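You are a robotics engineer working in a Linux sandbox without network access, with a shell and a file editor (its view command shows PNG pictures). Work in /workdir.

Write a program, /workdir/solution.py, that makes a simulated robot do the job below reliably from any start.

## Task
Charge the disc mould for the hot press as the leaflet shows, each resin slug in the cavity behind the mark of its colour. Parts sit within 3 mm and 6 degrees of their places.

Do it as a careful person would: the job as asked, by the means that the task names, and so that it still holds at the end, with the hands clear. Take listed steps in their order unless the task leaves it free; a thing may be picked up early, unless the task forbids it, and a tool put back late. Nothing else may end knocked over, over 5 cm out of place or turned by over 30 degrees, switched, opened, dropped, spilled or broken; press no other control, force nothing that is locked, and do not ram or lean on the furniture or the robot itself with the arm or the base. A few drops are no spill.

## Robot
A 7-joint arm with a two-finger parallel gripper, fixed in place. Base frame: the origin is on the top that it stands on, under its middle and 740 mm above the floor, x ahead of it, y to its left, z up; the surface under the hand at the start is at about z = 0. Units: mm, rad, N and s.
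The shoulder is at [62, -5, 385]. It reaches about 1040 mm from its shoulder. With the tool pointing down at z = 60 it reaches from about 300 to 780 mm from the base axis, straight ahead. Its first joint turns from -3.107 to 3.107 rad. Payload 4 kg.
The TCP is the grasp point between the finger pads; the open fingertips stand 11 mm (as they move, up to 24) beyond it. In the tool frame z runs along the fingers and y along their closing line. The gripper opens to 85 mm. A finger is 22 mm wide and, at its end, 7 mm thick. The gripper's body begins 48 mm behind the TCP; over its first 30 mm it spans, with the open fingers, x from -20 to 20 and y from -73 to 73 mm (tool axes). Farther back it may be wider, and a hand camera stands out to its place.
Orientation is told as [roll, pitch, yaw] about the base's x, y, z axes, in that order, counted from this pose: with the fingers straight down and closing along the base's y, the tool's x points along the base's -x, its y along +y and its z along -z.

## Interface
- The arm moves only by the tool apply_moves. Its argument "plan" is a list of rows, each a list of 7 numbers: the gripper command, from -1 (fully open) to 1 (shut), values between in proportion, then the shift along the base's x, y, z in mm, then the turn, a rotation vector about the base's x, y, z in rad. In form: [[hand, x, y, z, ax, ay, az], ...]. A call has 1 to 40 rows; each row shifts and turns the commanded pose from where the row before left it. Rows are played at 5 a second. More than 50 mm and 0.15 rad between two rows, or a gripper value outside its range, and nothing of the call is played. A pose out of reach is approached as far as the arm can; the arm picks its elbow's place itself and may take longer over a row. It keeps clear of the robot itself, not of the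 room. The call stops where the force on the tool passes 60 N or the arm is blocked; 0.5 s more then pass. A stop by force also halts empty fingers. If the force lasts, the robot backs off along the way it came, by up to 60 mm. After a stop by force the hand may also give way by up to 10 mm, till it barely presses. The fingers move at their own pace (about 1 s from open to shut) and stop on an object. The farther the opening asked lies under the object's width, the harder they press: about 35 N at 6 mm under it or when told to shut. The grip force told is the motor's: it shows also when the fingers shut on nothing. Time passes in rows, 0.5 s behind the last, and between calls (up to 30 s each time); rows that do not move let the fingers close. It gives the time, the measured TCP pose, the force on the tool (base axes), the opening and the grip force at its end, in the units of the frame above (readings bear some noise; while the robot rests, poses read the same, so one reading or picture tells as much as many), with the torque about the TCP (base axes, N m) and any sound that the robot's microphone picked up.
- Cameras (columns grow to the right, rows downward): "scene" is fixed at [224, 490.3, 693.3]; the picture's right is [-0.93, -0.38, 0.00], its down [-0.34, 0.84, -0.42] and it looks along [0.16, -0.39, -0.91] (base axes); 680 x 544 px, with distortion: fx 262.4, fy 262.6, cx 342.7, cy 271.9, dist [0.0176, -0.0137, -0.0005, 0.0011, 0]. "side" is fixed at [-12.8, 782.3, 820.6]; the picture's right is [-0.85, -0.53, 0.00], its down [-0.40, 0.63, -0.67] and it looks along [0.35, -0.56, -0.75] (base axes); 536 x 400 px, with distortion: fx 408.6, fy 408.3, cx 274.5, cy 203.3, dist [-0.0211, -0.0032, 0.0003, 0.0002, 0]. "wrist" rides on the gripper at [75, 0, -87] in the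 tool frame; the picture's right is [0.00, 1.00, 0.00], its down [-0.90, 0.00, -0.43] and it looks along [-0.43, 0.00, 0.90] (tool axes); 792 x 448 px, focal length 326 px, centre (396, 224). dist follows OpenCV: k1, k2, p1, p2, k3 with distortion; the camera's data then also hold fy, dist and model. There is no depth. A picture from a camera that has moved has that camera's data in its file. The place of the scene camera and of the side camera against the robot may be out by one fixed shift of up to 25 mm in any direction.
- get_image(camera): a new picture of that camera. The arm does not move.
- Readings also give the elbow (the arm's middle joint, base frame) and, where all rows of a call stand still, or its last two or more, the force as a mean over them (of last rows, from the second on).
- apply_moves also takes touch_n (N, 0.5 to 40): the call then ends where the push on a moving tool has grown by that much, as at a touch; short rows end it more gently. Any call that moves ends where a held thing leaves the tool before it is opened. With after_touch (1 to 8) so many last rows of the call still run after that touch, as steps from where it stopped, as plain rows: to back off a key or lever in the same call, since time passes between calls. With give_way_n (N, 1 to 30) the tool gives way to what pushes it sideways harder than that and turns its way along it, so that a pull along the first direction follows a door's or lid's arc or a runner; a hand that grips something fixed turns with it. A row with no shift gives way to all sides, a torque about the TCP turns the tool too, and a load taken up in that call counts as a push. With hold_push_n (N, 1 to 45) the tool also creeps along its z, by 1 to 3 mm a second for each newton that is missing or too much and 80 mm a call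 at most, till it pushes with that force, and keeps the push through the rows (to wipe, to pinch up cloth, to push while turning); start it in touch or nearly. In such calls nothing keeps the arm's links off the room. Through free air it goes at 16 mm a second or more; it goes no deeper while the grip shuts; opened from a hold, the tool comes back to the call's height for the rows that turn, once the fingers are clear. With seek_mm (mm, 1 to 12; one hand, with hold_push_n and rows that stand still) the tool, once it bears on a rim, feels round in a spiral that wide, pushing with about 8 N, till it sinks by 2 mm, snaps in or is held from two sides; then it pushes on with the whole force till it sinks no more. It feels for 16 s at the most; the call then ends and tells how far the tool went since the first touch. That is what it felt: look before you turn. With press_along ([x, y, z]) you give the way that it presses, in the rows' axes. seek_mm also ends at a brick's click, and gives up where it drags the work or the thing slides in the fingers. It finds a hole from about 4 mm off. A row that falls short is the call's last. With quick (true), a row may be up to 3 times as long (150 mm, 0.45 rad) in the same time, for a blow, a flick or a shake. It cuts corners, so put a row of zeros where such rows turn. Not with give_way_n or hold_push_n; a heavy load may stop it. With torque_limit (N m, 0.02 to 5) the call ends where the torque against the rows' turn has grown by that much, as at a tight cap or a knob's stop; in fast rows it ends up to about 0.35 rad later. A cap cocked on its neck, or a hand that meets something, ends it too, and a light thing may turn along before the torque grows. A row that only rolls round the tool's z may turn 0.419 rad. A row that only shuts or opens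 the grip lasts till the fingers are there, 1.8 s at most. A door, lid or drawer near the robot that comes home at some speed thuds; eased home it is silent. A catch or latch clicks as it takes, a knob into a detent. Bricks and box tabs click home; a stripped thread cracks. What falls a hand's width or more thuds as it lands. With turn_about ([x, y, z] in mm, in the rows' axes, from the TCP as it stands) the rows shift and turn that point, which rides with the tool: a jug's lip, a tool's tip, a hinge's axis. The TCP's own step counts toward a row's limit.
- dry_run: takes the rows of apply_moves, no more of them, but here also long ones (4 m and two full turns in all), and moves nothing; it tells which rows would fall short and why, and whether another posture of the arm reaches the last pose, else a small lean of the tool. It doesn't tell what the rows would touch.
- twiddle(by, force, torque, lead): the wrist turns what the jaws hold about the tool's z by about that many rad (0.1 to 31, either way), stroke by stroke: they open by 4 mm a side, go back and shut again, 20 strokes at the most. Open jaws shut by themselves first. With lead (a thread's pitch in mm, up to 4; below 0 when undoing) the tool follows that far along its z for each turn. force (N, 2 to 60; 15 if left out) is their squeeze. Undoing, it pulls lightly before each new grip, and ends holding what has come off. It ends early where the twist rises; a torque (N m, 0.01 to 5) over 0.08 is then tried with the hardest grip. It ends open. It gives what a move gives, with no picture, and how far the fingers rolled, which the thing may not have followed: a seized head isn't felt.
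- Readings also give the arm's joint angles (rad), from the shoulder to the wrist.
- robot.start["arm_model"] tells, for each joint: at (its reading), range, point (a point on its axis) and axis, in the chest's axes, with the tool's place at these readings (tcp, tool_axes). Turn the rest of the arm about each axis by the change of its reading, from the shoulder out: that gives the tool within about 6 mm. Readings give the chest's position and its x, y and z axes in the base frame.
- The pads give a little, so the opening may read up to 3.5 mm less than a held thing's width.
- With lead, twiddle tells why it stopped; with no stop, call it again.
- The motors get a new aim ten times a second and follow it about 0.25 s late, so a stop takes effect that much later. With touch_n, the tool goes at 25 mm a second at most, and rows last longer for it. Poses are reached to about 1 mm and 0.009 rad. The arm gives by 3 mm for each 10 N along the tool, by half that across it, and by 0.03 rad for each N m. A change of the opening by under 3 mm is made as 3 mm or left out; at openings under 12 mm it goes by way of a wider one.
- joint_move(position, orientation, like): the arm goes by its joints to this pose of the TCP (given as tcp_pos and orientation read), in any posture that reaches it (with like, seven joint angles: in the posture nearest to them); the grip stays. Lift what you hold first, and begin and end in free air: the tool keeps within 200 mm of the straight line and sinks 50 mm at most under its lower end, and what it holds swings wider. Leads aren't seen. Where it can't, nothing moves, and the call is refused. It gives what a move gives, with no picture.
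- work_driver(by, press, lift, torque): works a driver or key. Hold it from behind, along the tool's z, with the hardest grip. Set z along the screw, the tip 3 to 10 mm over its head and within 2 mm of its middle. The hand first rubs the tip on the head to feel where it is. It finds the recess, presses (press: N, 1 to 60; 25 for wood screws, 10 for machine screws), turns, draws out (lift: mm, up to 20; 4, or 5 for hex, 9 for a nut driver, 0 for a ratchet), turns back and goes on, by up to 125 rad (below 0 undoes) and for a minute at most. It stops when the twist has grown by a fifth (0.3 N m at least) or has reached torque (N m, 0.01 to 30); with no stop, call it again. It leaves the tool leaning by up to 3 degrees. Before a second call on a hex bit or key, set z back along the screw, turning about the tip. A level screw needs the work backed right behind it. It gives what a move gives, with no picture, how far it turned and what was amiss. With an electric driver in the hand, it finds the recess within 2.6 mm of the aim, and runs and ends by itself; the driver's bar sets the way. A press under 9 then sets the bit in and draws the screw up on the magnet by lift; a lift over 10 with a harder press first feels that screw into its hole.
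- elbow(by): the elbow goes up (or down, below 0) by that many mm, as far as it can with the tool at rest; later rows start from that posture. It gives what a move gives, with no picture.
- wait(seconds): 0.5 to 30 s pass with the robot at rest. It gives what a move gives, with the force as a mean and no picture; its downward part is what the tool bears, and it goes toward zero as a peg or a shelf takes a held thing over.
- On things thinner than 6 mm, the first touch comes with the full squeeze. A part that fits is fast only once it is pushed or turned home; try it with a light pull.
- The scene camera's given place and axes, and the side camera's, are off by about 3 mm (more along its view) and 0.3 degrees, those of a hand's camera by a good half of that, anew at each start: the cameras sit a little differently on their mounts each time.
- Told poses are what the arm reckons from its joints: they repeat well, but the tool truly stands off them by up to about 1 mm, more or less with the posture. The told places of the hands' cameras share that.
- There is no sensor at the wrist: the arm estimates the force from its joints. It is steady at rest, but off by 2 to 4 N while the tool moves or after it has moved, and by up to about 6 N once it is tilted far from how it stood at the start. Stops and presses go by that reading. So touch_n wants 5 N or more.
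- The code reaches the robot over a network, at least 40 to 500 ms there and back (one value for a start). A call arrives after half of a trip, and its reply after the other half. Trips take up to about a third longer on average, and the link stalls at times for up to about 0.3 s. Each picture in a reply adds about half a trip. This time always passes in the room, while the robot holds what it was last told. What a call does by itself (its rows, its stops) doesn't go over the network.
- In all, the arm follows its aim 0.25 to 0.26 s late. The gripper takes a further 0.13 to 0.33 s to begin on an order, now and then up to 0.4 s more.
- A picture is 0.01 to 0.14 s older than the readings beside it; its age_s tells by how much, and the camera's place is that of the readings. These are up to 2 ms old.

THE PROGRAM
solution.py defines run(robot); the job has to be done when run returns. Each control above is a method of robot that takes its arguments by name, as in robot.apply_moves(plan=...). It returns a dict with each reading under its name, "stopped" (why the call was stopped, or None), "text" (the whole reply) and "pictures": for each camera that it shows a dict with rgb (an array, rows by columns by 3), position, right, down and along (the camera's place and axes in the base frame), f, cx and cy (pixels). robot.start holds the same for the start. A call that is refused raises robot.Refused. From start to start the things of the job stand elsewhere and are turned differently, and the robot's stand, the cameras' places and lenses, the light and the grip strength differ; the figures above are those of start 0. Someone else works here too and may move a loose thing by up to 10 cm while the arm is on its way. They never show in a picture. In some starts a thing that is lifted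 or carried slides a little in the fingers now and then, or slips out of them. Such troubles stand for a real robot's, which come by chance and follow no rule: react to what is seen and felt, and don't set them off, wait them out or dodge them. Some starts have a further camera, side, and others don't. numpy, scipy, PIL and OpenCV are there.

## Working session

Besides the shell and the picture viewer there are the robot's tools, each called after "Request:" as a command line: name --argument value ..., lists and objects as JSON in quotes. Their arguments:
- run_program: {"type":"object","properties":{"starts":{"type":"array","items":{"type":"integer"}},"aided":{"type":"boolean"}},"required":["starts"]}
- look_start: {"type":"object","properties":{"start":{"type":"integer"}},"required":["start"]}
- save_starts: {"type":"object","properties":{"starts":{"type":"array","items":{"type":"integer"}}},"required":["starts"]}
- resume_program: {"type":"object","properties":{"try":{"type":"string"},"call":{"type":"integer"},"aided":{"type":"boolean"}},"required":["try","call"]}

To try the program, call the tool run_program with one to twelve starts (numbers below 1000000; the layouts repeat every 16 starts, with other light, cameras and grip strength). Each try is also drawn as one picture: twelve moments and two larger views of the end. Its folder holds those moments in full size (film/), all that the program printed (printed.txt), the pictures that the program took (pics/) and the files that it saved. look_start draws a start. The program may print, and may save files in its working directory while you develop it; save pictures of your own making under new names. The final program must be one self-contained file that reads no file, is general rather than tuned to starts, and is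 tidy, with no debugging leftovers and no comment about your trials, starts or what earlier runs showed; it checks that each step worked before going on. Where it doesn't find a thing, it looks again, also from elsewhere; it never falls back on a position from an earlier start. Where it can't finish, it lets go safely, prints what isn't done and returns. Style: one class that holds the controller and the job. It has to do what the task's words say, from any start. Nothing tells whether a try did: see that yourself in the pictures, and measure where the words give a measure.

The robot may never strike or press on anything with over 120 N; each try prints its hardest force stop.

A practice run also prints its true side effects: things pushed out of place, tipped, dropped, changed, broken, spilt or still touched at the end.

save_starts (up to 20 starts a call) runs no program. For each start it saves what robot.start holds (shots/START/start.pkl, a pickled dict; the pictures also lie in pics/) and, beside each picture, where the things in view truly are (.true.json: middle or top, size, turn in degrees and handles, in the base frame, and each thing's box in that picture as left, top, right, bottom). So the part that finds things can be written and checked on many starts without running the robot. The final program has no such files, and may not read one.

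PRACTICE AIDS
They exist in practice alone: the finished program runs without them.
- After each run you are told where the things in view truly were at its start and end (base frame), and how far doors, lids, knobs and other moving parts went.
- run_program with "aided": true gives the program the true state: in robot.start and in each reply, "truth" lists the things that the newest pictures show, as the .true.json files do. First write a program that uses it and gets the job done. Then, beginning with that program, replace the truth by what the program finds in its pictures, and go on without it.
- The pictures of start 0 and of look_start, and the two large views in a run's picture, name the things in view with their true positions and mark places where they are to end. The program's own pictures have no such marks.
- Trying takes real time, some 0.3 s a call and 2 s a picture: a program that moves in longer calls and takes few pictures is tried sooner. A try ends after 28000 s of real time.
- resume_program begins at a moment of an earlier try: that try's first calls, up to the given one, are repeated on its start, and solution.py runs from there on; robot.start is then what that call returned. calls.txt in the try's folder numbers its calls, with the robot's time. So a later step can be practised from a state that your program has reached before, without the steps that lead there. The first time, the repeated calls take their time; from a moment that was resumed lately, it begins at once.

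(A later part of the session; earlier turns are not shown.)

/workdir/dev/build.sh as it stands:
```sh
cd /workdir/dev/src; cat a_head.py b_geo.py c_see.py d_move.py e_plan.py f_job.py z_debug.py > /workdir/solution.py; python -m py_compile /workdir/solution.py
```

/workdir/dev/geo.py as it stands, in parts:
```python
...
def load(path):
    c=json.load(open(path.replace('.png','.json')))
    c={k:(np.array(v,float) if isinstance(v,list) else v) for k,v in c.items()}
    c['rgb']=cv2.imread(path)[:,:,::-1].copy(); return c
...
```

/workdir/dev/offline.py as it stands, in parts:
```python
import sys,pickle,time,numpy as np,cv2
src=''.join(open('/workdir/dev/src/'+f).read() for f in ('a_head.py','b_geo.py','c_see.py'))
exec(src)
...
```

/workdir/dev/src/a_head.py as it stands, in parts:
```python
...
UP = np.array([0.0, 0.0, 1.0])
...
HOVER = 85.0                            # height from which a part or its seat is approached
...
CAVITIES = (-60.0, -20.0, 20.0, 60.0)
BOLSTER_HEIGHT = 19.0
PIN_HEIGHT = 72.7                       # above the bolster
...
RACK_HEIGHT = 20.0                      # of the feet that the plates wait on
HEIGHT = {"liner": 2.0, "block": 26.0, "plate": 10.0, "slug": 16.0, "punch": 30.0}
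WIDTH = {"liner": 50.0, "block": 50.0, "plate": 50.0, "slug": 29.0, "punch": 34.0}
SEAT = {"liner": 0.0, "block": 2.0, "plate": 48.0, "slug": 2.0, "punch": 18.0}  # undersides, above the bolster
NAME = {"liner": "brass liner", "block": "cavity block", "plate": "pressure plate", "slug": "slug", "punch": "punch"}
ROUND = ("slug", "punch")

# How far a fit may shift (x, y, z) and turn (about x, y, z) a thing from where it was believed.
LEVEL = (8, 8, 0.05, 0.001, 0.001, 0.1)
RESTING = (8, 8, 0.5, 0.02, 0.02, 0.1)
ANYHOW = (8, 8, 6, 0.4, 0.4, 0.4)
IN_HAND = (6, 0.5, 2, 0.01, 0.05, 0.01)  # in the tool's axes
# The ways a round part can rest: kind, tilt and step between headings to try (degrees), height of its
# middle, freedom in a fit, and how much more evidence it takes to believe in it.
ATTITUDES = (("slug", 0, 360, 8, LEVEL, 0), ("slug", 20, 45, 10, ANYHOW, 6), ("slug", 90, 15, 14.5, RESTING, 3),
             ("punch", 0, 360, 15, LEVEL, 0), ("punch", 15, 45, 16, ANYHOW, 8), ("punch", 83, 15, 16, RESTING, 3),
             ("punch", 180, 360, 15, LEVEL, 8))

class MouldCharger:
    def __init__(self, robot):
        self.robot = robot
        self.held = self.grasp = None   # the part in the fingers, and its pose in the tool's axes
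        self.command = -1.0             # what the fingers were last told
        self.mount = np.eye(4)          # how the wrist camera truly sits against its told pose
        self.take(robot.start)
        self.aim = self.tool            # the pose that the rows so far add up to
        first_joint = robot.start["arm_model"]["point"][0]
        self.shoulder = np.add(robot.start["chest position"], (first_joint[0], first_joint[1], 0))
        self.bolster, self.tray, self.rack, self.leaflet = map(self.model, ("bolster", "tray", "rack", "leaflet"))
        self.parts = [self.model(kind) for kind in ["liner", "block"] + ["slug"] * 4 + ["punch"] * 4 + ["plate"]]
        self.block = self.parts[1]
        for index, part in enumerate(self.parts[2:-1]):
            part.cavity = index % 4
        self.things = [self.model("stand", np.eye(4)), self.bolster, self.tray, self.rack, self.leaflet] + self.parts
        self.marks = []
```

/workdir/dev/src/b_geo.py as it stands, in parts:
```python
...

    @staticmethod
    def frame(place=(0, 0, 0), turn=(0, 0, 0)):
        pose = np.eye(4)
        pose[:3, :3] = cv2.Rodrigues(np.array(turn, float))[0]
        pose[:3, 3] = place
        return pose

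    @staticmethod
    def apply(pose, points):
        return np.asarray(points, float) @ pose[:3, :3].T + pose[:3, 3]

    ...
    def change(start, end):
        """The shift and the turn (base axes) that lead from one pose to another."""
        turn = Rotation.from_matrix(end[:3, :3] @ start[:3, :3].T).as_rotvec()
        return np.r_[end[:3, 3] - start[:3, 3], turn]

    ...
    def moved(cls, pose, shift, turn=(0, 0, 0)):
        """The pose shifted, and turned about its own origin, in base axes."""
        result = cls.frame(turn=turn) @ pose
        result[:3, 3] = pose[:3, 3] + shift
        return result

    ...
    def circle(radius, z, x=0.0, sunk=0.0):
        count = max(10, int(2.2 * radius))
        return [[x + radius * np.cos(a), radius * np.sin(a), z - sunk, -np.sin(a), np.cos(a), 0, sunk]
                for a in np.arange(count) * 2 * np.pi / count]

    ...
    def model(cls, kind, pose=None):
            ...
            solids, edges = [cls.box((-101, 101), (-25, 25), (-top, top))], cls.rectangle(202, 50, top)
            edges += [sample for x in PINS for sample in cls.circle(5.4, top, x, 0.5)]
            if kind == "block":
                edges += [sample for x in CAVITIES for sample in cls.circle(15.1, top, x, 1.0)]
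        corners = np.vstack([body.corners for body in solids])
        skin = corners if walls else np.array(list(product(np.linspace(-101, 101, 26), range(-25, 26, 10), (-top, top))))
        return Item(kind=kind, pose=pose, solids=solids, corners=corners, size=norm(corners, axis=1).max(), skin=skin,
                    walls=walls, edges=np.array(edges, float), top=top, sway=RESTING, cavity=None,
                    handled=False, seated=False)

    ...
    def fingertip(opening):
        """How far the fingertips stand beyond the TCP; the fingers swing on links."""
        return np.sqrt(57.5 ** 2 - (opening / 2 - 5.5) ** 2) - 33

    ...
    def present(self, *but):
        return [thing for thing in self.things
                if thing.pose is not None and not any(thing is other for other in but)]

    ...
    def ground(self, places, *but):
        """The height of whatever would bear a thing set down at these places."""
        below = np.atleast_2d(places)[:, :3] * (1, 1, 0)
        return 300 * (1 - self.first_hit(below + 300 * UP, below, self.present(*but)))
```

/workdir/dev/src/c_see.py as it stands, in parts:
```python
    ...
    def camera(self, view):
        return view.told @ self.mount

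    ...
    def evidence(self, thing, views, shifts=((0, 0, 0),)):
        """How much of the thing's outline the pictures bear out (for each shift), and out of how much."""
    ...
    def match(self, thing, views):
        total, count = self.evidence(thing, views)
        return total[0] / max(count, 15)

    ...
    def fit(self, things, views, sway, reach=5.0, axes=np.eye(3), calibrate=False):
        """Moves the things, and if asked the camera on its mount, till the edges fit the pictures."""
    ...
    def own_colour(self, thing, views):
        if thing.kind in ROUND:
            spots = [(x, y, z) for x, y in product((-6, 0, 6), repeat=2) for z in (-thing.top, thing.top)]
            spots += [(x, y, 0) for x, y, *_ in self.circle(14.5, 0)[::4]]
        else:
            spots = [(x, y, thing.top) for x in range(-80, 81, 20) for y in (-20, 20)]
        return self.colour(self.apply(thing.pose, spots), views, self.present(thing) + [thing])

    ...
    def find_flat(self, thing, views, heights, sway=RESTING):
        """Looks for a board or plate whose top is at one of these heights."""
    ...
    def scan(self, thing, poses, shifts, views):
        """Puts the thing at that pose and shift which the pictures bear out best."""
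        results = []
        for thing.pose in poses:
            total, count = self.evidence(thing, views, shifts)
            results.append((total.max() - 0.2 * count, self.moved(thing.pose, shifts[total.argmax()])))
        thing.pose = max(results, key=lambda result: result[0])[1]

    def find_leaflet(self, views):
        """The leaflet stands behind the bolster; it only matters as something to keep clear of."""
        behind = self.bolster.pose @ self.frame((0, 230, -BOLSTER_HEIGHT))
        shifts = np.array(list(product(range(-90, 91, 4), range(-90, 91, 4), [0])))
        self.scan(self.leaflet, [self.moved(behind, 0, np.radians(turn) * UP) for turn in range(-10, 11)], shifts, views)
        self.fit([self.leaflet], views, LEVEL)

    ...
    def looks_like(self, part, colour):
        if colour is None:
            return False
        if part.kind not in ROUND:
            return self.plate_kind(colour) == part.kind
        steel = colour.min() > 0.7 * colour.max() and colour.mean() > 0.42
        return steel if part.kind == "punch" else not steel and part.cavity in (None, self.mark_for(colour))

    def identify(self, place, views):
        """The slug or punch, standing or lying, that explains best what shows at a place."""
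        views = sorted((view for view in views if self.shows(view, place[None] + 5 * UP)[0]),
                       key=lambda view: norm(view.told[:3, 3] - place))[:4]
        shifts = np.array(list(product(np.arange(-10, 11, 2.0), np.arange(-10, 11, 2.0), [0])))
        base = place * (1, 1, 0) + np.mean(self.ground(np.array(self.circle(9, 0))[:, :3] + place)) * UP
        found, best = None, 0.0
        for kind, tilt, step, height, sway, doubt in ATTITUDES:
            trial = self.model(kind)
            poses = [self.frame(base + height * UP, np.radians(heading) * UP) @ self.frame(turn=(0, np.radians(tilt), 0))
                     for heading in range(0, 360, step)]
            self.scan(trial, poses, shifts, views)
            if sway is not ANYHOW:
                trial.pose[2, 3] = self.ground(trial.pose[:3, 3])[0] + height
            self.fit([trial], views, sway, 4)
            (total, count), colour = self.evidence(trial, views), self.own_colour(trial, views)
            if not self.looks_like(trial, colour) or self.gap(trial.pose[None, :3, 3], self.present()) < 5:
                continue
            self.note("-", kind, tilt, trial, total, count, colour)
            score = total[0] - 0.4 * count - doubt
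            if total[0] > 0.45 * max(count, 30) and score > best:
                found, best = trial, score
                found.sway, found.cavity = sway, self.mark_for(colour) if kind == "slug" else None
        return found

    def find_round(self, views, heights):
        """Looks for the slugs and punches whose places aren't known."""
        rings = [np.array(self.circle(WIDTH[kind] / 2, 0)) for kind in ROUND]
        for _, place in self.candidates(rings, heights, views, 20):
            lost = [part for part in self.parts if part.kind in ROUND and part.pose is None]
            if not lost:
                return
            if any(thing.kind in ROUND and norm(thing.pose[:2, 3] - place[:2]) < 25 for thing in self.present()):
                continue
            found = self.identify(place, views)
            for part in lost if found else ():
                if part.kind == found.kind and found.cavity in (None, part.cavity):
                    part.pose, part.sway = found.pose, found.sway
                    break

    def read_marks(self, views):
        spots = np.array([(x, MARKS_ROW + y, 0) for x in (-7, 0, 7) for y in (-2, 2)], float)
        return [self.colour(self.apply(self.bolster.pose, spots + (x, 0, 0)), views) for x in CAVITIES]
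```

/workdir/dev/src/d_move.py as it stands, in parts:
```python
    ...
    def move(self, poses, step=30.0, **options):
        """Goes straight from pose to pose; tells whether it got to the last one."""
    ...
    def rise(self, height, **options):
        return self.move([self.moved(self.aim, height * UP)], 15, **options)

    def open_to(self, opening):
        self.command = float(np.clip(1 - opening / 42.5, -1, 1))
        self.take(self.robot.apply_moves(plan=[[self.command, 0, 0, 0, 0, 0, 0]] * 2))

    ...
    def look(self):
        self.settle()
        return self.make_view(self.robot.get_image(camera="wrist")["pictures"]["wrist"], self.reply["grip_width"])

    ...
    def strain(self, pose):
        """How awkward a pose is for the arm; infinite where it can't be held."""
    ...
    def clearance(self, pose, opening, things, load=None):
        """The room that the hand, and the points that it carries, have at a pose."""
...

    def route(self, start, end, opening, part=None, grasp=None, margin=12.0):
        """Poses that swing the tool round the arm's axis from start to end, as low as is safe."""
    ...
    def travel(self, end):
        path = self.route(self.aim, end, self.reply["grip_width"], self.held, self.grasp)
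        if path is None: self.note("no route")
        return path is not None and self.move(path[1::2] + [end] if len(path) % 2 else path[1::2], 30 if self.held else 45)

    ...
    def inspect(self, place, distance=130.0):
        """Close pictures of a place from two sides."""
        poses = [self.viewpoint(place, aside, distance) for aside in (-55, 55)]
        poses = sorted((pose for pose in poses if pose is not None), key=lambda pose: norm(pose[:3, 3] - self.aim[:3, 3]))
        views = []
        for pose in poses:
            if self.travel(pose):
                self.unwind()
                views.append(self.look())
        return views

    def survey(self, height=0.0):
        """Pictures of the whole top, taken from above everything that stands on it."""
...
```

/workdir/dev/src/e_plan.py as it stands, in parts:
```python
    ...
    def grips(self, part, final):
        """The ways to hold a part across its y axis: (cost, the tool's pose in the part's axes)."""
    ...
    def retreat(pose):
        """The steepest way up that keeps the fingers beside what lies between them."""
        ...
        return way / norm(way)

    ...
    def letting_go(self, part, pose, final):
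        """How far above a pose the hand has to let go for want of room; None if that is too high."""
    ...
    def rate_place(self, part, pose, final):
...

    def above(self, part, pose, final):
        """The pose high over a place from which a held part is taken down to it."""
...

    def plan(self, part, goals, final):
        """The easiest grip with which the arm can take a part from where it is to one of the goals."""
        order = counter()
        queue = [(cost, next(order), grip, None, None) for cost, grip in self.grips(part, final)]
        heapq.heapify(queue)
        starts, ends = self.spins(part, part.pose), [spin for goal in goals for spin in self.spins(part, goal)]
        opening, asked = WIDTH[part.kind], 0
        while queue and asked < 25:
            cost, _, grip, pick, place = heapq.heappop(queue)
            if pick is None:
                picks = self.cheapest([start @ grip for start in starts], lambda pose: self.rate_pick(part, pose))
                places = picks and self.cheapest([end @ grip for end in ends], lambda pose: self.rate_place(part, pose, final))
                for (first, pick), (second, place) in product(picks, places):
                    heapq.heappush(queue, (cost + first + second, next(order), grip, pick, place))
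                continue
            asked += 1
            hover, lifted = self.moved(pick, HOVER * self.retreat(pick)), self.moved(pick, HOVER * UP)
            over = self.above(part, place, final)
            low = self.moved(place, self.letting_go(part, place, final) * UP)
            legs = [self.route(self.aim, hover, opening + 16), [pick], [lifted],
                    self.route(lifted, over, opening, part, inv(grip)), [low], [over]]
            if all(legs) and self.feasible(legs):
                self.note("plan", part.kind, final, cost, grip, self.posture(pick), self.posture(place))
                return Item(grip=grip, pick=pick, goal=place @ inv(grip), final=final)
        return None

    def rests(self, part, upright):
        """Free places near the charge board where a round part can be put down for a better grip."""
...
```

```bash
cd /workdir; python - <<'EOF'
import pickle,numpy as np
D=[r for n in range(16,32) for r in pickle.load(open(f'/tmp/id{n}.pkl','rb'))]
for n,name,tilt,c,w,rec in D:
    if 'punch' in name and (c[2]<18 or tilt) and w=='near':
        d=pickle.load(open(f'data/{n}.pkl','rb')); own=any(v['tag']!='survey' and np.allclose(v['tag'][2],c) for v in d['views'])
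        print(n,tilt,c,'own' if own else '   ',' | '.join('%d:t%.0f e%.1f %.0f/%.0f/%d'%r[1:4].__add__((r[4],r[6],r[5])) for r in rec if r[0]=='punch'))
EOF
```

```text
16 83 [394. 639.  16.] own 0:t0 e7.7 34/28/123 | 15:t14 e6.6 37/26/134 | 83:t83 e0.7 82/71/150 | 180:t180 e8.5 43/35/153
17 83 [359. 629.  16.] own 0:t0 e11.0 32/31/149 | 15:t15 e10.7 23/20/130 | 83:t82 e0.6 95/81/174 | 180:t180 e8.7 41/31/177
17 0 [480. 501.  15.] own 0:t0 e1.2 93/56/151 | 15:t9 e3.5 93/54/156 | 83:t83 e2.5 50/40/184 | 180:t180 e3.5 69/36/177
18 20 [370. 624.  19.] own 0:t0 e5.2 81/46/129 | 15:t19 e1.3 81/44/114 | 83:t84 e4.2 36/36/180 | 180:t180 e6.1 59/41/153
18 0 [504. 675.  15.] own 0:t0 e1.2 77/53/86 | 15:t10 e2.8 90/60/103 | 83:t83 e3.2 44/33/179 | 180:t180 e0.8 59/31/132
19 0 [234. 672.  15.] own 0:t0 e0.3 109/67/157 | 15:t2 e0.6 112/79/159 | 83:t84 e1.2 53/40/170 | 180:t180 e2.8 78/37/180
20 21 [311. 573.  19.] own 0:t0 e6.3 68/41/136 | 15:t12 e2.9 76/49/140 | 83:t84 e6.8 30/34/176 | 180:t180 e7.6 54/33/158
20 0 [549. 570.  15.] own 0:t0 e0.7 82/46/113 | 15:t8 e3.1 100/58/136 | 83:t83 e1.3 39/33/179 | 180:t180 e2.9 59/36/140
21 83 [426. 576.  16.] own 0:t0 e10.0 35/31/155 | 15:t17 e2.8 42/37/165 | 83:t84 e0.9 92/73/166 | 180:t180 e2.5 37/32/180
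21 0 [553. 447.  15.] own 0:t0 e0.8 95/54/151 | 15:t8 e4.5 98/54/162 | 83:t84 e1.9 46/33/175 | 180:t180 e1.8 75/38/175
22 0 [169. 493.  15.] own 0:t0 e0.6 103/72/161 | 15:t3 e1.5 111/77/165 | 83:t84 e0.8 52/38/182 | 180:t180 e3.4 78/41/181
23 0 [289. 690.  15.] own 0:t0 e1.2 85/51/125 | 15:t11 e3.8 97/55/148 | 83:t83 e4.5 50/46/183 | 180:t180 e3.6 67/32/156
24 0 [354. 630.  15.] own 0:t0 e0.5 102/63/157 | 15:t10 e1.4 79/50/166 | 83:t84 e1.0 47/35/170 | 180:t180 e2.7 63/33/177
24 0 [511. 512.  15.] own 0:t0 e0.9 84/45/150 | 15:t16 e1.5 77/44/167 | 83:t83 e5.3 42/34/184 | 180:t180 e3.5 58/29/174
25 0 [454. 363.  15.] own 0:t0 e1.1 94/52/147 | 15:t12 e5.3 97/69/165 | 83:t82 e1.8 52/42/184 | 180:t180 e2.8 78/35/178
26 0 [365. 629.  15.] own 0:t0 e1.0 101/66/156 | 15:t6 e2.4 102/60/160 | 83:t83 e2.9 43/36/182 | 180:t180 e3.0 76/38/179
27 0 [208. 399.  15.] own 0:t0 e0.5 93/54/148 | 15:t5 e1.5 93/61/156 | 83:t84 e1.6 49/38/174 | 180:t180 e2.5 63/34/178
28 0 [261. 569.  15.] own 0:t0 e1.5 89/52/123 | 15:t7 e2.0 84/50/117 | 83:t83 e1.7 38/38/164 | 180:t180 e3.4 63/31/145
29 19 [406. 626.  19.] own 0:t0 e4.5 58/46/131 | 15:t17 e1.0 67/46/116 | 83:t84 e4.6 36/34/161 | 180:t180 e4.9 48/41/176
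29 0 [202. 494.  15.] own 0:t0 e0.8 99/53/149 | 15:t2 e1.1 111/84/152 | 83:t84 e2.0 50/40/175 | 180:t180 e3.1 73/37/177
```

```bash
cd /workdir; grep "seated?" runs/009_start33/log.txt runs/009_start46/log.txt | cut -c1-200; python - <<'EOF'
import cv2,glob,json,numpy as np
fs=sorted(glob.glob('runs/009_start33/pics/*_wrist.png'))
ims=[]
for f in fs:
    j=json.load(open(f[:-3]+'json'))
    p=np.array(j['position'])
    if 200<p[2]<290 and np.linalg.norm(p[:2]-(330,200))<170: ims.append(f)
print(len(ims))
sel=ims[-12:-4]
print(sel)
cv2.imwrite('/tmp/a.png',np.vstack([np.hstack([cv2.imread(f) for f in sel[i:i+2]]) for i in (0,2)]))
EOF
```

```text
runs/009_start33/log.txt: 117.3 #69 seated? liner@[279.5 200.9 19.7] y-89.7 t0.2 [-0.023 0.40 0.35 -0.006 0.003 0.006] 0.96 [0.92 0.74 0.33]
runs/009_start33/log.txt: 171.9 #110 seated? block@[279.0 200.8 34.3] y-89.9 t0.9 [-0.72 0.26 0.86 -0.001 0.017 0.001] 0.94 [1.02 1.04 1.08]
runs/009_start33/log.txt: 214.3 #151 seated? slug0@[278.7 260.7 29.1] y-89.9 t0.9 [0.91 0.78 0.27]
runs/009_start33/log.txt: 257.9 #192 seated? slug1@[278.9 220.8 29.3] y-90.0 t1.0 [0.31 0.31 0.32]
runs/009_start33/log.txt: 296.3 #227 seated? slug2@[278.8 180.8 29.1] y-89.9 t0.9 [0.32 0.55 0.41]
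runs/009_start33/log.txt: 341.9 #268 seated? slug3@[278.9 140.5 29.2] y-90.0 t0.9 [0.28 0.40 0.70]
runs/009_start33/log.txt: 380.2 #303 seated? punch0@[279.1 261.4 52.7] y-90.0 t2.5 [-0.066 0.44 0.27 0.032 0.013 -0.000] 0.78 [0.77 0.79 0.84]
runs/009_start33/log.txt: 417.2 #338 seated? punch1@[279.2 221.6 53.1] y-90.0 t3.5 [0.065 0.51 0.51 0.034 0.034 -0.000] 0.73 [0.80 0.82 0.87]
runs/009_start46/log.txt: 126.4 #69 seated? liner@[329.8 200.5 20.2] y-89.9 t0.4 [-0.42 0.23 0.45 -0.003 0.001 0.001] 0.92 [0.87 0.68 0.29]
runs/009_start46/log.txt: 184.0 #110 seated? block@[330.2 200.9 34.6] y-89.6 t1.2 [-0.12 0.40 0.80 -0.001 0.025 0.006] 0.92 [0.97 0.98 1.01]
runs/009_start46/log.txt: 227.3 #145 seated? slug0@[330.1 260.9 29.7] y-89.7 t0.9 [0.86 0.72 0.29]
runs/009_start46/log.txt: 274.6 #186 seated? slug1@[330.3 221.3 29.5] y-89.7 t1.2 [0.28 0.29 0.30]
22
['runs/009_start33/pics/243_wrist.png', 'runs/009_start33/pics/254_wrist.png', 'runs/009_start33/pics/257_wrist.png', 'runs/009_start33/pics/280_wrist.png', 'runs/009_start33/pics/298_wrist.png', 'runs/009_start33/pics/301_wrist.png', 'runs/009_start33/pics/323_wrist.png', 'runs/009_start33/pics/335_wrist.png']
```

View /tmp/a.png

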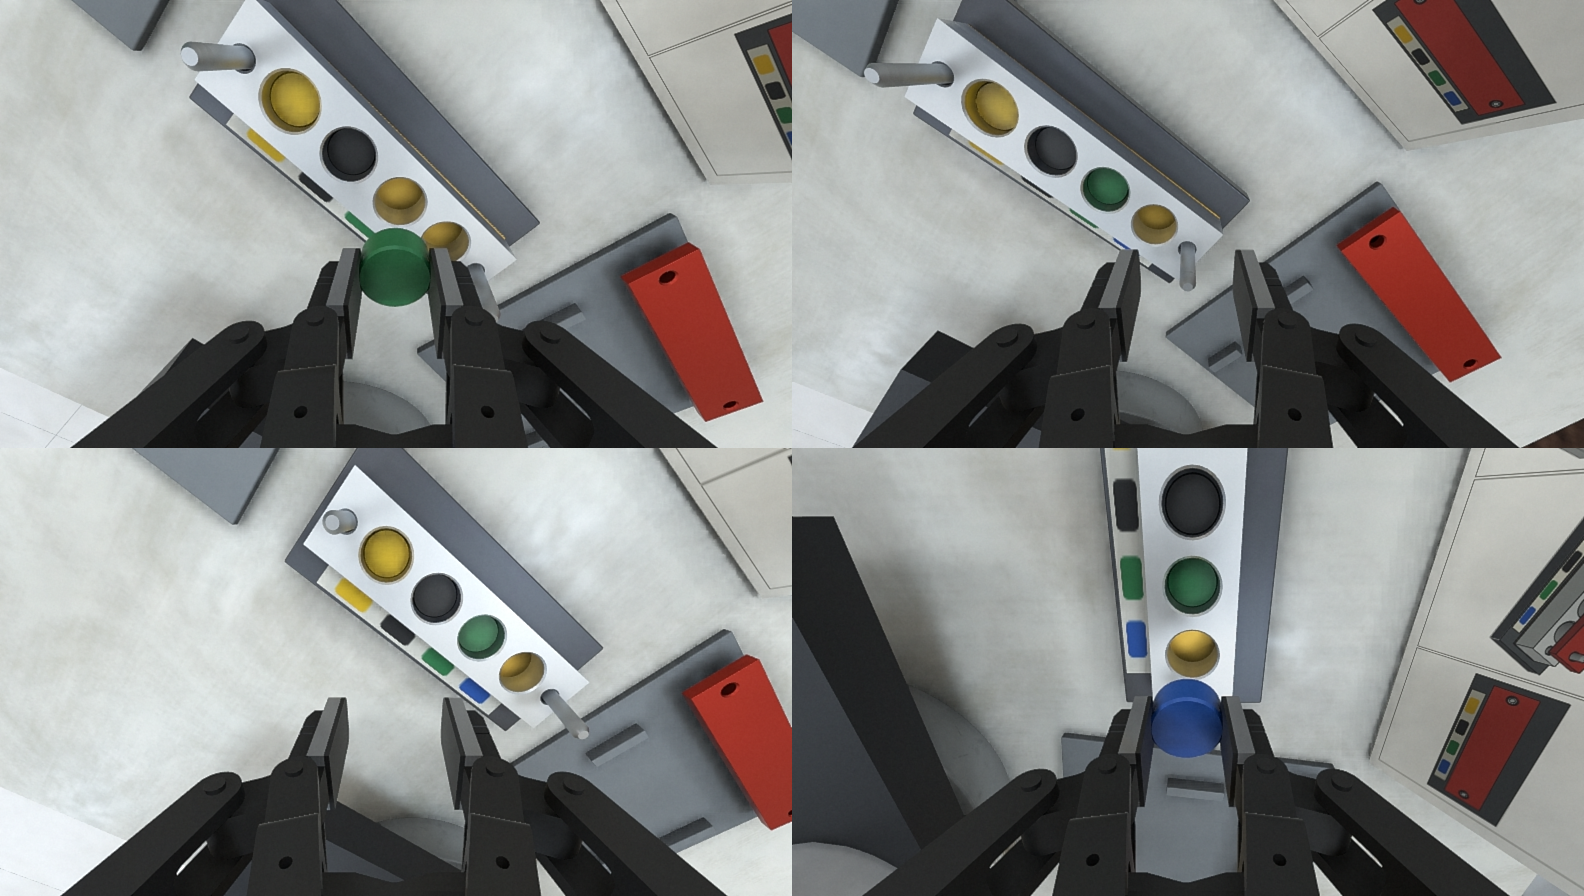

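```bash
cd /workdir; cat > dev/src/f_job.py <<'EOF'
    # ------------------------------------------------------------------ keeping track

    def find_mould(self):
        """Finds the mould and what stands about, and calibrates the camera on them."""
        flats = [(part, RACK_HEIGHT + HEIGHT[part.kind])
                 for part in (self.block, self.parts[-1], self.parts[0]) if not part.tries]
        flats += [(self.bolster, BOLSTER_HEIGHT), (self.tray, 8), (self.rack, 8)]
        for height in (0, 40, 80):
            views = self.survey(height)
            for thing, top in flats:
                if thing.pose is None:
                    self.find_flat(thing, views, [top], LEVEL)
                    self.fit([known for known, _ in flats if known.pose is not None], views, LEVEL, calibrate=True)
            if self.bolster.pose is None:
                continue
            self.marks = self.marks or self.read_marks(views)
            if self.marks:
                if self.leaflet.pose is None:
                    self.find_leaflet(views)
                self.restack()
                self.search(views, (16, 24, 32, 40))
                return
        raise RuntimeError("the bolster and its marks were not found")

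    def restack(self):
        """Lets the parts that are in the mould follow it."""
        for part in self.parts:
            if part.seated:
                part.pose = None if self.bolster.pose is None else self.seat(part)

    def follow_mould(self, views):
        """Brings the mould's pose up to date; tells whether it still is where it was."""
        guide = self.block if self.block.seated else self.bolster
        before = guide.pose
        self.fit([guide], views, (3, 3, 0.7, 0.002, 0.002, 0.02), 4)
        self.note("mould", self.change(before, guide.pose), self.evidence(guide, views))
        self.bolster.pose = None if self.is_gone(guide, views) else guide.pose @ inv(before) @ self.bolster.pose
        self.restack()
        return self.bolster.pose is not None

    def is_gone(self, thing, views):
        """Whether the pictures would show the thing, and don't."""
        total, count = self.evidence(thing, views)
        return count >= 25 and total[0] < 0.3 * count

    def search(self, views, heights=(16, 24, 32, 40, 50, 62, 76)):
        """Looks in these pictures for the parts whose places aren't known."""
        for part in self.parts:
            if part.pose is None and part.kind not in ROUND:
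                self.find_flat(part, views, HEIGHT[part.kind] + np.array([0, 10, 20, 32, 48]), ANYHOW)
                part.sway = ANYHOW
                self.note("searched", part)
        if any(part.pose is None and part.kind in ROUND for part in self.parts):
            self.find_round(views, heights)
            self.note("searched", [part for part in self.parts if part.kind in ROUND and not part.seated])

    def refresh(self, views):
        """Brings the loose parts that these pictures show up to date, and looks for those that are gone."""
        for part in self.parts:
            if part.pose is not None and not part.seated and self.evidence(part, views)[1] >= 25:
                self.fit([part], views, part.sway, 4)
                colour = self.own_colour(part, views)
                if self.is_gone(part, views) or colour is not None and not self.looks_like(part, colour):
                    self.note("GONE", part, self.evidence(part, views), colour)
                    part.pose = None
        self.search(views)

    def is_seated(self, part, views):
        """Whether the pictures show the part in its place in the mould."""
        seat = part.pose = self.seat(part)
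        if part.kind == "slug":
            spots = self.apply(seat, list(product((-3, 0, 3), (-3, 0, 3), [part.top])))
            colour = self.colour(spots, views, self.present(part, self.block, self.parts[0]))
            self.note("seated?", part, colour)
            return self.looks_like(part, colour)
        self.fit([part], views, (3, 3, 3, 0.02, 0.02, 0.03), 3)
        error = self.change(seat, part.pose)
        self.note("seated?", part, error, self.match(part, views), self.own_colour(part, views))
        return (self.match(part, views) > 0.45 and norm(error[:3]) < 2.8 and norm(error[3:5]) < 0.06
                and self.looks_like(part, self.own_colour(part, views)))

    def check_seat(self, part):
        """Looks whether a part that is seen nowhere else is in its place."""
        part.pose = None
        views = self.inspect(self.seat(part)[:3, 3])
        if self.follow_mould(views):
            part.seated = self.is_seated(part, views)
            part.pose = self.seat(part) if part.seated else None
            if not part.seated:
                self.search(views)

    def locate(self, part):
        """Looks closely where the part was last seen, and everywhere if it isn't near there.
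        Tells whether it has been seen well enough to be taken."""
        place, part.fell_at = part.fell_at if part.pose is None else part.pose[:3, 3], None
        if place is not None:
            views = self.inspect(place)
            if part.kind in ROUND and part.pose is not None:
                part.pose = None
                self.adopt(self.identify(place, views), [part])
            self.refresh(views)
            self.note("located", part)
            if part.pose is not None:
                return norm((part.pose[:3, 3] - place)[:2]) < 45
        self.note("not near", part)
        self.search(self.survey())
        if part.pose is None and part.tries:
            self.check_seat(part)
        return False

    # ------------------------------------------------------------------ handling

    def holding(self):
        """Whether the part is still between the fingers."""
        part = self.held
        if part and abs(self.reply["grip_width"] - WIDTH[part.kind] + 1.5) > 5:
            self.note("LOST", part, self.reply["grip_width"])
            place, part.pose, self.held = part.pose[:3, 3], None, None
            part.fell_at = place * (1, 1, 0) + (self.ground(place)[0] + part.top) * UP
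            self.open_to(WIDTH[part.kind] + 9)
            self.rise(max(0, 130 - self.aim[2, 3]))
        return self.held is not None

    def pick(self, part, plan):
        """Takes a part up, following it by sight till the fingers are nearly round it."""
        pick, way, planned, views = plan.pick, self.retreat(plan.pick), part.pose, []
        self.command = 1 - (WIDTH[part.kind] + 16) / 42.5
        if not self.travel(self.moved(pick, HOVER * way)):
            return False
        for height in (HOVER, 36):
            self.move([self.moved(pick, height * way)], 20)
            views.append(self.look())
            self.refresh(views if not self.is_gone(part, views[-1:]) else views[-1:])
            self.note("approach", part, part.pose is not None and self.match(part, views))
            if part.pose is not None and part.kind in ROUND:
                pick = self.moved(plan.pick, part.pose[:3, 3] - planned[:3, 3])
            elif part.pose is not None:
                pick = part.pose @ inv(planned) @ plan.pick
            if (part.pose is None or norm(self.change(plan.pick, pick) * (1, 1, 1, 60, 60, 60)) > 8
                    or self.clearance(pick, WIDTH[part.kind] + 16, self.present(part)) < -1.5):
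                self.rise(HOVER - height)
                return False
        arrived = self.move([self.moved(pick, 30 * way)]) and self.move([pick], 5, touch_n=10)
        if not arrived and norm(self.tool[:3, 3] - pick[:3, 3]) > 3:
            self.move([self.moved(self.aim, HOVER * way)], 15)
            return False
        self.open_to(0)
        self.note("gripped", self.reply["grip_width"], self.reply["grip_force"], self.change(pick, self.tool), self.reply["ft_force"])
        self.held, self.grasp = part, inv(self.tool) @ part.pose
        if self.holding():
            self.rise(HOVER)
        return self.holding()

    def measure_grasp(self, view):
        """Finds how the held part lies in the fingers, where it may have slid or swung."""
        part, axes = self.held, self.tool[:3, :3]
        before = part.pose
        self.fit([part], [view], IN_HAND, 4, axes)
        if self.match(part, [view]) < 0.6:
            self.note("poor in hand", self.match(part, [view]))
            pads = self.tool @ self.frame((self.fingertip(WIDTH[part.kind]) - 6) * UP)
            swings = [pads @ self.frame(turn=(0, swing, 0)) @ inv(pads) @ before for swing in np.arange(-0.5, 0.51, 0.05)]
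            shifts = np.array(list(product(np.arange(-15, 15.1, 1.5), [0], np.arange(-6, 10.1, 1.5)))) @ axes.T
            self.scan(part, swings, shifts, [view])
            self.fit([part], [view], IN_HAND, 2, axes)
        self.note("in hand", part, (self.change(before, part.pose).reshape(2, 3) @ axes).ravel(), self.match(part, [view]))
        self.grasp = inv(self.tool) @ part.pose

    def take_aim(self):
        """Looks at the held part and the mould; tells whether both are still there."""
        view = self.look()
        if self.holding():
            self.measure_grasp(view)
        return self.holding() and self.follow_mould([view])

    def tool_for(self, goal):
        """The tool pose that puts the held part at a goal; a round part may spin as it likes."""
        if self.held.kind in ROUND:
            spin = inv(goal) @ self.held.pose
            goal = goal @ self.frame(turn=np.arctan2(spin[1, 0] - spin[0, 1], spin[0, 0] + spin[1, 1]) * UP)
        elif goal[:3, 0] @ self.held.pose[:3, 0] < 0:
            goal = goal @ self.frame(turn=np.pi * UP)
        return goal @ inv(self.grasp)

    def release(self):
        part, self.held = self.held, None
        self.open_to(WIDTH[part.kind] + 9)
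        self.move([self.moved(self.aim, 20 * UP)], 8)
        self.rise(HOVER - 20)

    def peek(self, part):
        """Holds a plate to one side, since right over the mould it hides it from the camera."""
        poses = [self.moved(self.aim, side * self.bolster.pose[:3, 1]) for side in (-70, 70)]
        for pose in sorted(poses, key=self.strain):
            if self.strain(pose) < np.inf and self.route(self.aim, pose, WIDTH[part.kind], part, self.grasp):
                return self.travel(pose) and self.take_aim() and self.travel(self.above(part, self.tool_for(self.seat(part)), True))
        return True

    def insert(self, part):
        """Lines the held part up with the pins or its cavity by sight, lowers it by feel and lets go.
        Tells whether it went down."""
        mouth = (SEAT["block"] + HEIGHT["block"] if part.kind in ROUND else PIN_HEIGHT) - SEAT[part.kind]
        if not self.take_aim() or part.kind not in ROUND and not self.peek(part):
            return False
        for attempt, nudge in enumerate(NUDGES):
            for _ in range(4):
                seated = self.tool_for(self.seat(part))
                if self.rate_place(part, seated, True)[0] == np.inf:
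                    self.note("no room")
                    return False
                self.move([self.moved(seated, (mouth + 9) * UP)], 15)
                if not self.take_aim():
                    return False
                seated = self.tool_for(self.seat(part))
                error = self.change(self.tool, self.moved(seated, (mouth + 9) * UP))
                self.note("align", error, self.reply["ft_force"])
                if norm(error[:2]) < 0.8 and abs(error[2]) < 1.5 and norm(error[3:]) < 0.015:
                    break
            height = self.letting_go(part, seated, True)
            if height is None:
                return False
            seated = self.moved(seated, self.bolster.pose[:3, :2] @ nudge)
            self.move([self.moved(seated, (mouth + 5) * UP)])
            self.move([self.moved(seated, (height or -3) * UP)], 3, touch_n=10 + 2 * attempt)
            if not self.holding():
                return False
            left = self.tool[2, 3] - seated[2, 3] - height
            self.note("lowered", height, left, self.change(seated, self.tool), self.reply["ft_force"], self.reply["torque"])
            if left < 3:
                self.release()
                return True
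            self.move([self.moved(seated, (mouth + 9) * UP)], 8)
        return False

    def set_down(self, pose):
        """Takes the tool down to a pose till the held part stands, and lets go."""
        self.travel(self.moved(pose, HOVER * UP))
        if self.holding():
            self.move([self.moved(pose, 25 * UP)], 20)
        if self.holding():
            self.move([self.moved(pose, -3 * UP)], 3, touch_n=7)
        if self.holding():
            self.note("set down", self.held, self.change(pose, self.tool))
            self.release()

    # ------------------------------------------------------------------ the job

    def transfer(self, part):
        """Takes a part to its place, or to where a better grip on it can be had."""
        plan = self.plan(part, [self.seat(part)], True)
        for upright in (True, False) if part.kind in ROUND else ():
            plan = plan or self.plan(part, self.rests(part, upright), False)
        if plan is None:
            self.note("no plan", part)
            return
        part.tries.append(plan.choice)
        if not self.pick(part, plan):
            return
        self.taken_at = self.moved(self.aim, -HOVER * UP)
        arrived = self.travel(self.above(part, plan.goal @ plan.grip, plan.final))
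        if self.holding() and arrived:
            if plan.final and self.insert(part):
                self.check_seat(part)
            elif not plan.final and self.take_aim():
                self.set_down(self.tool_for(plan.goal))
                part.sway = ANYHOW
        if self.holding():
            self.note("PUT BACK", part)
            self.set_down(self.taken_at)

    def install(self, part):
        """Works on a part till it is in its place, as long as there is hope for it."""
        for _ in range(8):
            if self.bolster.pose is None:
                self.find_mould()
            if self.locate(part):
                self.transfer(part)
            if part.seated:
                return

    def charge(self):
        try:
            for kind in NAME:
                for part in [part for part in self.parts if part.kind == kind] * 2:
                    if not part.seated:
                        self.install(part)
                if not all(part.seated for part in self.parts if part.kind == kind):
                    raise RuntimeError(f"a {NAME[kind]} could not be put in its place")
            print("The mould is charged.")
        except (RuntimeError, self.robot.Refused) as why:
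            if self.holding():
                self.set_down(self.taken_at)
            print(f"Stopped: {why}. Not in place: " + ", ".join(NAME[part.kind] for part in self.parts if not part.seated))
        self.rise(max(0, 250 - self.aim[2, 3]))


def run(robot):
    MouldCharger(robot).charge()
EOF
python - <<'EOF'
def sub(f, a, b):
    p='/workdir/dev/src/'+f; s=open(p).read(); assert s.count(a)==1,(f,a,s.count(a)); open(p,'w').write(s.replace(a,b))
sub('a_head.py','''NAME = {"liner": "brass liner", "block": "cavity block", "plate": "pressure plate", "slug": "slug", "punch": "punch"}''',
 '''NAME = {"liner": "brass liner", "block": "cavity block", "slug": "slug", "punch": "punch", "plate": "pressure plate"}''')
sub('a_head.py','''ROUND = ("slug", "punch")
''','''ROUND = ("slug", "punch")
NUDGES = ((0, 0), (0, 0), (0, 1.5), (0, -1.5), (1.5, 0), (-1.5, 0))  # of the aim, where a part won't go in
''')
sub('a_head.py','''        self.command = -1.0 ''','''        self.taken_at = None            # the tool's pose when it gripped that part
        self.command = -1.0 ''')
sub('a_head.py','''(("slug", 0, 360, 8, LEVEL, 0), ("slug", 20, 45, 10, ANYHOW, 6), ("slug", 90, 15, 14.5, RESTING, 3),
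             ("punch", 0, 360, 15, LEVEL, 0), ("punch", 15, 45, 16, ANYHOW, 8), ("punch", 83, 15, 16, RESTING, 3),
             ("punch", 180, 360, 15, LEVEL, 8))''','''(("slug", 0, 360, 8, LEVEL, 0), ("slug", 20, 45, 10, ANYHOW, 12), ("slug", 90, 15, 14.5, RESTING, 3),
             ("punch", 0, 360, 15, LEVEL, 0), ("punch", 15, 45, 16, ANYHOW, 12), ("punch", 83, 15, 16, RESTING, 3),
             ("punch", 180, 360, 15, LEVEL, 8))''')
sub('a_head.py','evidence it takes to believe in it.','evidence it takes to believe in it on even ground.')
sub('b_geo.py','handled=False, seated=False)','tries=[], fell_at=None, seated=False)')
sub('c_see.py','''        base = place * (1, 1, 0) + np.mean(self.ground(np.array(self.circle(9, 0))[:, :3] + place)) * UP
        found, best = None, 0.0
''','''        ground = self.ground(np.array(self.circle(12, 0))[:, :3] + place)
        base = place * (1, 1, 0) + np.percentile(ground, 40) * UP
        found, best = None, -np.inf
''')
sub('c_see.py','''            score = total[0] - 0.4 * count - doubt
            if total[0] > 0.45 * max(count, 30) and score > best:''','''            score = total[0] - 0.45 * count - (0 if sway is ANYHOW and np.ptp(ground) > 2 else doubt)
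            if total[0] > 0.44 * max(count, 30) and score > best:''')
sub('c_see.py','''            found = self.identify(place, views)
            for part in lost if found else ():
                if part.kind == found.kind and found.cavity in (None, part.cavity):
                    part.pose, part.sway = found.pose, found.sway
                    break
''','''            self.adopt(self.identify(place, views), lost)
''')
sub('c_see.py','''    def find_round(''','''    @staticmethod
    def adopt(found, parts):
        """Takes what was found for the first of these parts that it could be."""
        for part in parts if found else ():
            if part.kind == found.kind and found.cavity in (None, part.cavity):
                part.pose, part.sway = found.pose, found.sway
                return

    def find_round(''')
sub('c_see.py','''        return [self.colour(self.apply(self.bolster.pose, spots + (x, 0, 0)), views) for x in CAVITIES]''',
'''        marks = [self.colour(self.apply(self.bolster.pose, spots + (x, 0, 0)), views) for x in CAVITIES]
        return [] if any(mark is None for mark in marks) else marks''')
sub('e_plan.py','''        queue = [(cost, next(order), grip, None, None) for cost, grip in self.grips(part, final)]
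''','''        queue = [(cost + 1.5 * part.tries.count((final, index)), next(order), (final, index), grip, None, None)
                 for index, (cost, grip) in enumerate(self.grips(part, final))]
''')
sub('e_plan.py','cost, _, grip, pick, place = heapq','cost, _, choice, grip, pick, place = heapq')
sub('e_plan.py','next(order), grip, pick, place))','next(order), choice, grip, pick, place))')
sub('e_plan.py','Item(grip=grip, pick','Item(choice=choice, grip=grip, pick')
sub('d_move.py','''        path = self.route(self.aim, end, self.reply["grip_width"], self.held, self.grasp)
''','''        opening = max(self.reply["grip_width"], 42.5 * (1 - self.command))
        path = self.route(self.aim, end, opening, self.held, self.grasp)
''')
sub('d_move.py','''        views = []
        for pose in poses:
            if self.travel(pose):''','''        views, self.command = [], -1.0
        for pose in poses:
            if self.travel(pose):''')
EOF
cat > dev/lg.sh <<'EOF'
# usage: lg.sh RUN pattern
for d in /workdir/runs/$1_start*; do echo "== $(basename $d)"; grep -E "$2" $d/log.txt | cut -c1-${3:-170}; done
EOF
sh dev/build.sh && echo ok
```

```text
ok
```

Request:
run_program --starts '[32,33,34,41]'

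```text
start 32: the program ran to its end; ended at 355 s after 261 calls; force stops 0; side effects: none; picture: runs/010_start32/film.png
truly, at the start (base frame, mm): mould bolster middle [330.0, 200.0, 46.0], turned -90.0 degrees; brass liner plate middle [220.0, -98.0, 21.0], turned -76.0 degrees; cavity block middle [304.0, -76.0, 33.0], turned -76.0 degrees; pressure plate middle [388.0, -54.0, 25.0], turned -76.0 degrees; yellow resin slug middle [309.0, 447.0, 16.0], turned -90.0 degrees; mould punch middle [394.0, 639.0, 16.0], turned -27.0 degrees; black resin slug middle [309.0, 579.0, 16.0], turned -90.0 degrees; mould punch middle [381.0, 513.0, 23.0], turned -90.0 degrees; green resin slug middle [309.0, 381.0, 16.0], turned -90.0 degrees; mould punch middle [381.0, 447.0, 23.0], turned -90.0 degrees; blue resin slug middle [322.0, 528.0, 16.0], turned 129.0 degrees; mould punch middle [381.0, 381.0, 23.0], turned -90.0 degrees; disc mould leaflet middle [563.0, 186.0, 133.0], turned -90.0 degrees; charge board middle [345.0, 480.0, 4.0], turned -90.0 degrees
truly, at the end (base frame, mm): mould bolster middle [330.0, 200.0, 46.0], turned -90.0 degrees; brass liner plate middle [256.0, -177.0, 18.0], turned -68.0 degrees; cavity block middle [176.0, -148.0, 28.0], turned -89.0 degrees; pressure plate middle [327.0, -191.0, 25.0], turned -54.0 degrees; yellow resin slug middle [309.0, 447.0, 16.0], turned -90.0 degrees; mould punch middle [394.0, 639.0, 16.0], turned -27.0 degrees; black resin slug middle [309.0, 579.0, 16.0], turned -90.0 degrees; mould punch middle [381.0, 513.0, 23.0], turned -90.0 degrees; green resin slug middle [309.0, 381.0, 16.0], turned -90.0 degrees; mould punch middle [381.0, 447.0, 23.0], turned -90.0 degrees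; blue resin slug middle [322.0, 528.0, 16.0], turned 129.0 degrees; mould punch middle [381.0, 381.0, 23.0], turned -90.0 degrees; plate board middle [221.0, -141.0, 10.0], turned -89.0 degrees
Stopped: a brass liner could not be put in its place. Not in place: brass liner, cavity block, slug, slug, slug, slug, punch, punch, punch, punch, pressure plate
clock 355.2 calls 261 cpu 80

start 33: the program ran to its end; ended at 795 s after 654 calls; force stops 0; side effects: none; picture: runs/010_start33/film.png
truly, at the start (base frame, mm): mould bolster middle [280.0, 200.0, 46.0], turned -90.0 degrees; brass liner plate middle [185.0, -68.0, 21.0], turned -98.0 degrees; cavity block middle [271.0, -80.0, 33.0], turned -98.0 degrees; pressure plate middle [357.0, -92.0, 25.0], turned -98.0 degrees; yellow resin slug middle [259.0, 447.0, 16.0], turned -90.0 degrees; mould punch middle [359.0, 629.0, 16.0], turned -4.0 degrees; black resin slug middle [267.0, 609.0, 16.0], turned -112.0 degrees; mould punch middle [331.0, 513.0, 23.0], turned -90.0 degrees; green resin slug middle [259.0, 381.0, 16.0], turned -90.0 degrees; mould punch middle [331.0, 447.0, 23.0], turned -90.0 degrees; blue resin slug middle [259.0, 513.0, 16.0], turned -90.0 degrees; mould punch middle [480.0, 501.0, 15.0], turned 23.0 degrees; charge board middle [295.0, 480.0, 4.0], turned -90.0 degrees
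truly, at the end (base frame, mm): mould bolster middle [280.0, 200.0, 46.0], turned -90.0 degrees; brass liner plate middle [280.0, 201.0, 20.0], turned -90.0 degrees; cavity block middle [280.0, 201.0, 34.0], turned 90.0 degrees; pressure plate middle [279.0, 200.0, 72.0], turned 90.0 degrees; yellow resin slug middle [280.0, 261.0, 29.0], turned -58.0 degrees; mould punch middle [280.0, 141.0, 52.0], turned -53.0 degrees; black resin slug middle [280.0, 220.0, 29.0], turned -141.0 degrees; mould punch middle [280.0, 220.0, 52.0], turned -80.0 degrees; green resin slug middle [280.0, 181.0, 29.0], turned -113.0 degrees; mould punch middle [280.0, 261.0, 52.0], turned -65.0 degrees; blue resin slug middle [280.0, 141.0, 29.0], turned -66.0 degrees; mould punch middle [280.0, 181.0, 52.0], turned 29.0 degrees; disc mould leaflet middle [530.0, 231.0, 133.0], turned -91.0 degrees; plate board middle [271.0, -80.0, 10.0], turned -98.0 degrees; charge board middle [295.0, 480.0, 4.0], turned -90.0 degrees
Stopped: a pressure plate could not be put in its place. Not in place: pressure plate
clock 794.5 calls 654 cpu 76

start 34: the program ran to its end; ended at 779 s after 624 calls; force stops 0; side effects: none; picture: runs/010_start34/film.png
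truly, at the start (base frame, mm): mould bolster middle [330.0, 200.0, 46.0], turned -90.0 degrees; brass liner plate middle [208.0, -93.0, 21.0], turned -84.0 degrees; cavity block middle [295.0, -84.0, 33.0], turned -84.0 degrees; pressure plate middle [381.0, -75.0, 25.0], turned -84.0 degrees; yellow resin slug middle [309.0, 447.0, 16.0], turned -90.0 degrees; mould punch middle [370.0, 624.0, 19.0], turned -84.0 degrees; black resin slug middle [309.0, 579.0, 16.0], turned -90.0 degrees; mould punch middle [381.0, 513.0, 23.0], turned -90.0 degrees; green resin slug middle [309.0, 381.0, 16.0], turned -90.0 degrees; mould punch middle [381.0, 447.0, 23.0], turned -90.0 degrees; blue resin slug middle [296.0, 511.0, 16.0], turned -76.0 degrees; mould punch middle [504.0, 675.0, 15.0], turned 67.0 degrees; charge board middle [345.0, 480.0, 4.0], turned -90.0 degrees
truly, at the end (base frame, mm): 
Stopped: a punch could not be put in its place. Not in place: punch, pressure plate
clock 779.3 calls 624 cpu 80

start 41: the program ran to its end; ended at 690 s after 455 calls; force stops 0; side effects: none; picture: runs/010_start41/film.png
truly, at the start (base frame, mm): mould bolster middle [280.0, 100.0, 46.0], turned -90.0 degrees; brass liner plate middle [184.0, -210.0, 21.0], turned -89.0 degrees; cavity block middle [271.0, -208.0, 33.0], turned -89.0 degrees; pressure plate middle [358.0, -206.0, 25.0], turned -89.0 degrees; yellow resin slug middle [259.0, 347.0, 16.0], turned -90.0 degrees; mould punch middle [331.0, 479.0, 23.0], turned -90.0 degrees; black resin slug middle [264.0, 516.0, 14.0], turned -113.0 degrees; mould punch middle [331.0, 413.0, 23.0], turned -90.0 degrees; green resin slug middle [259.0, 281.0, 16.0], turned -90.0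 degrees; mould punch middle [331.0, 347.0, 23.0], turned -90.0 degrees; blue resin slug middle [259.0, 413.0, 16.0], turned -90.0 degrees; mould punch middle [454.0, 363.0, 15.0], turned 5.0 degrees; charge board middle [295.0, 380.0, 4.0], turned -90.0 degrees; disc mould leaflet middle [508.0, 76.0, 133.0], turned -89.0 degrees
truly, at the end (base frame, mm): mould bolster middle [280.0, 100.0, 46.0], turned -90.0 degrees; brass liner plate middle [280.0, 100.0, 20.0], turned 90.0 degrees; cavity block middle [280.0, 100.0, 34.0], turned 90.0 degrees; pressure plate middle [280.0, 100.0, 72.0], turned 90.0 degrees; yellow resin slug middle [280.0, 160.0, 29.0], turned -71.0 degrees; mould punch middle [281.0, 80.0, 52.0], turned -82.0 degrees; black resin slug middle [280.0, 120.0, 29.0], turned -45.0 degrees; mould punch middle [280.0, 160.0, 52.0], turned -74.0 degrees; green resin slug middle [281.0, 80.0, 29.0], turned -135.0 degrees; mould punch middle [281.0, 120.0, 52.0], turned -71.0 degrees; blue resin slug middle [280.0, 40.0, 29.0], turned -90.0 degrees; mould punch middle [281.0, 40.0, 52.0], turned 35.0 degrees; disc mould leaflet middle [508.0, 76.0, 133.0], turned -89.0 degrees; charge board middle [295.0, 380.0, 4.0], turned -90.0 degrees; plate board middle [271.0, -208.0, 10.0], turned -89.0 degrees
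The mould is charged.
clock 689.9 calls 455 cpu 64
```

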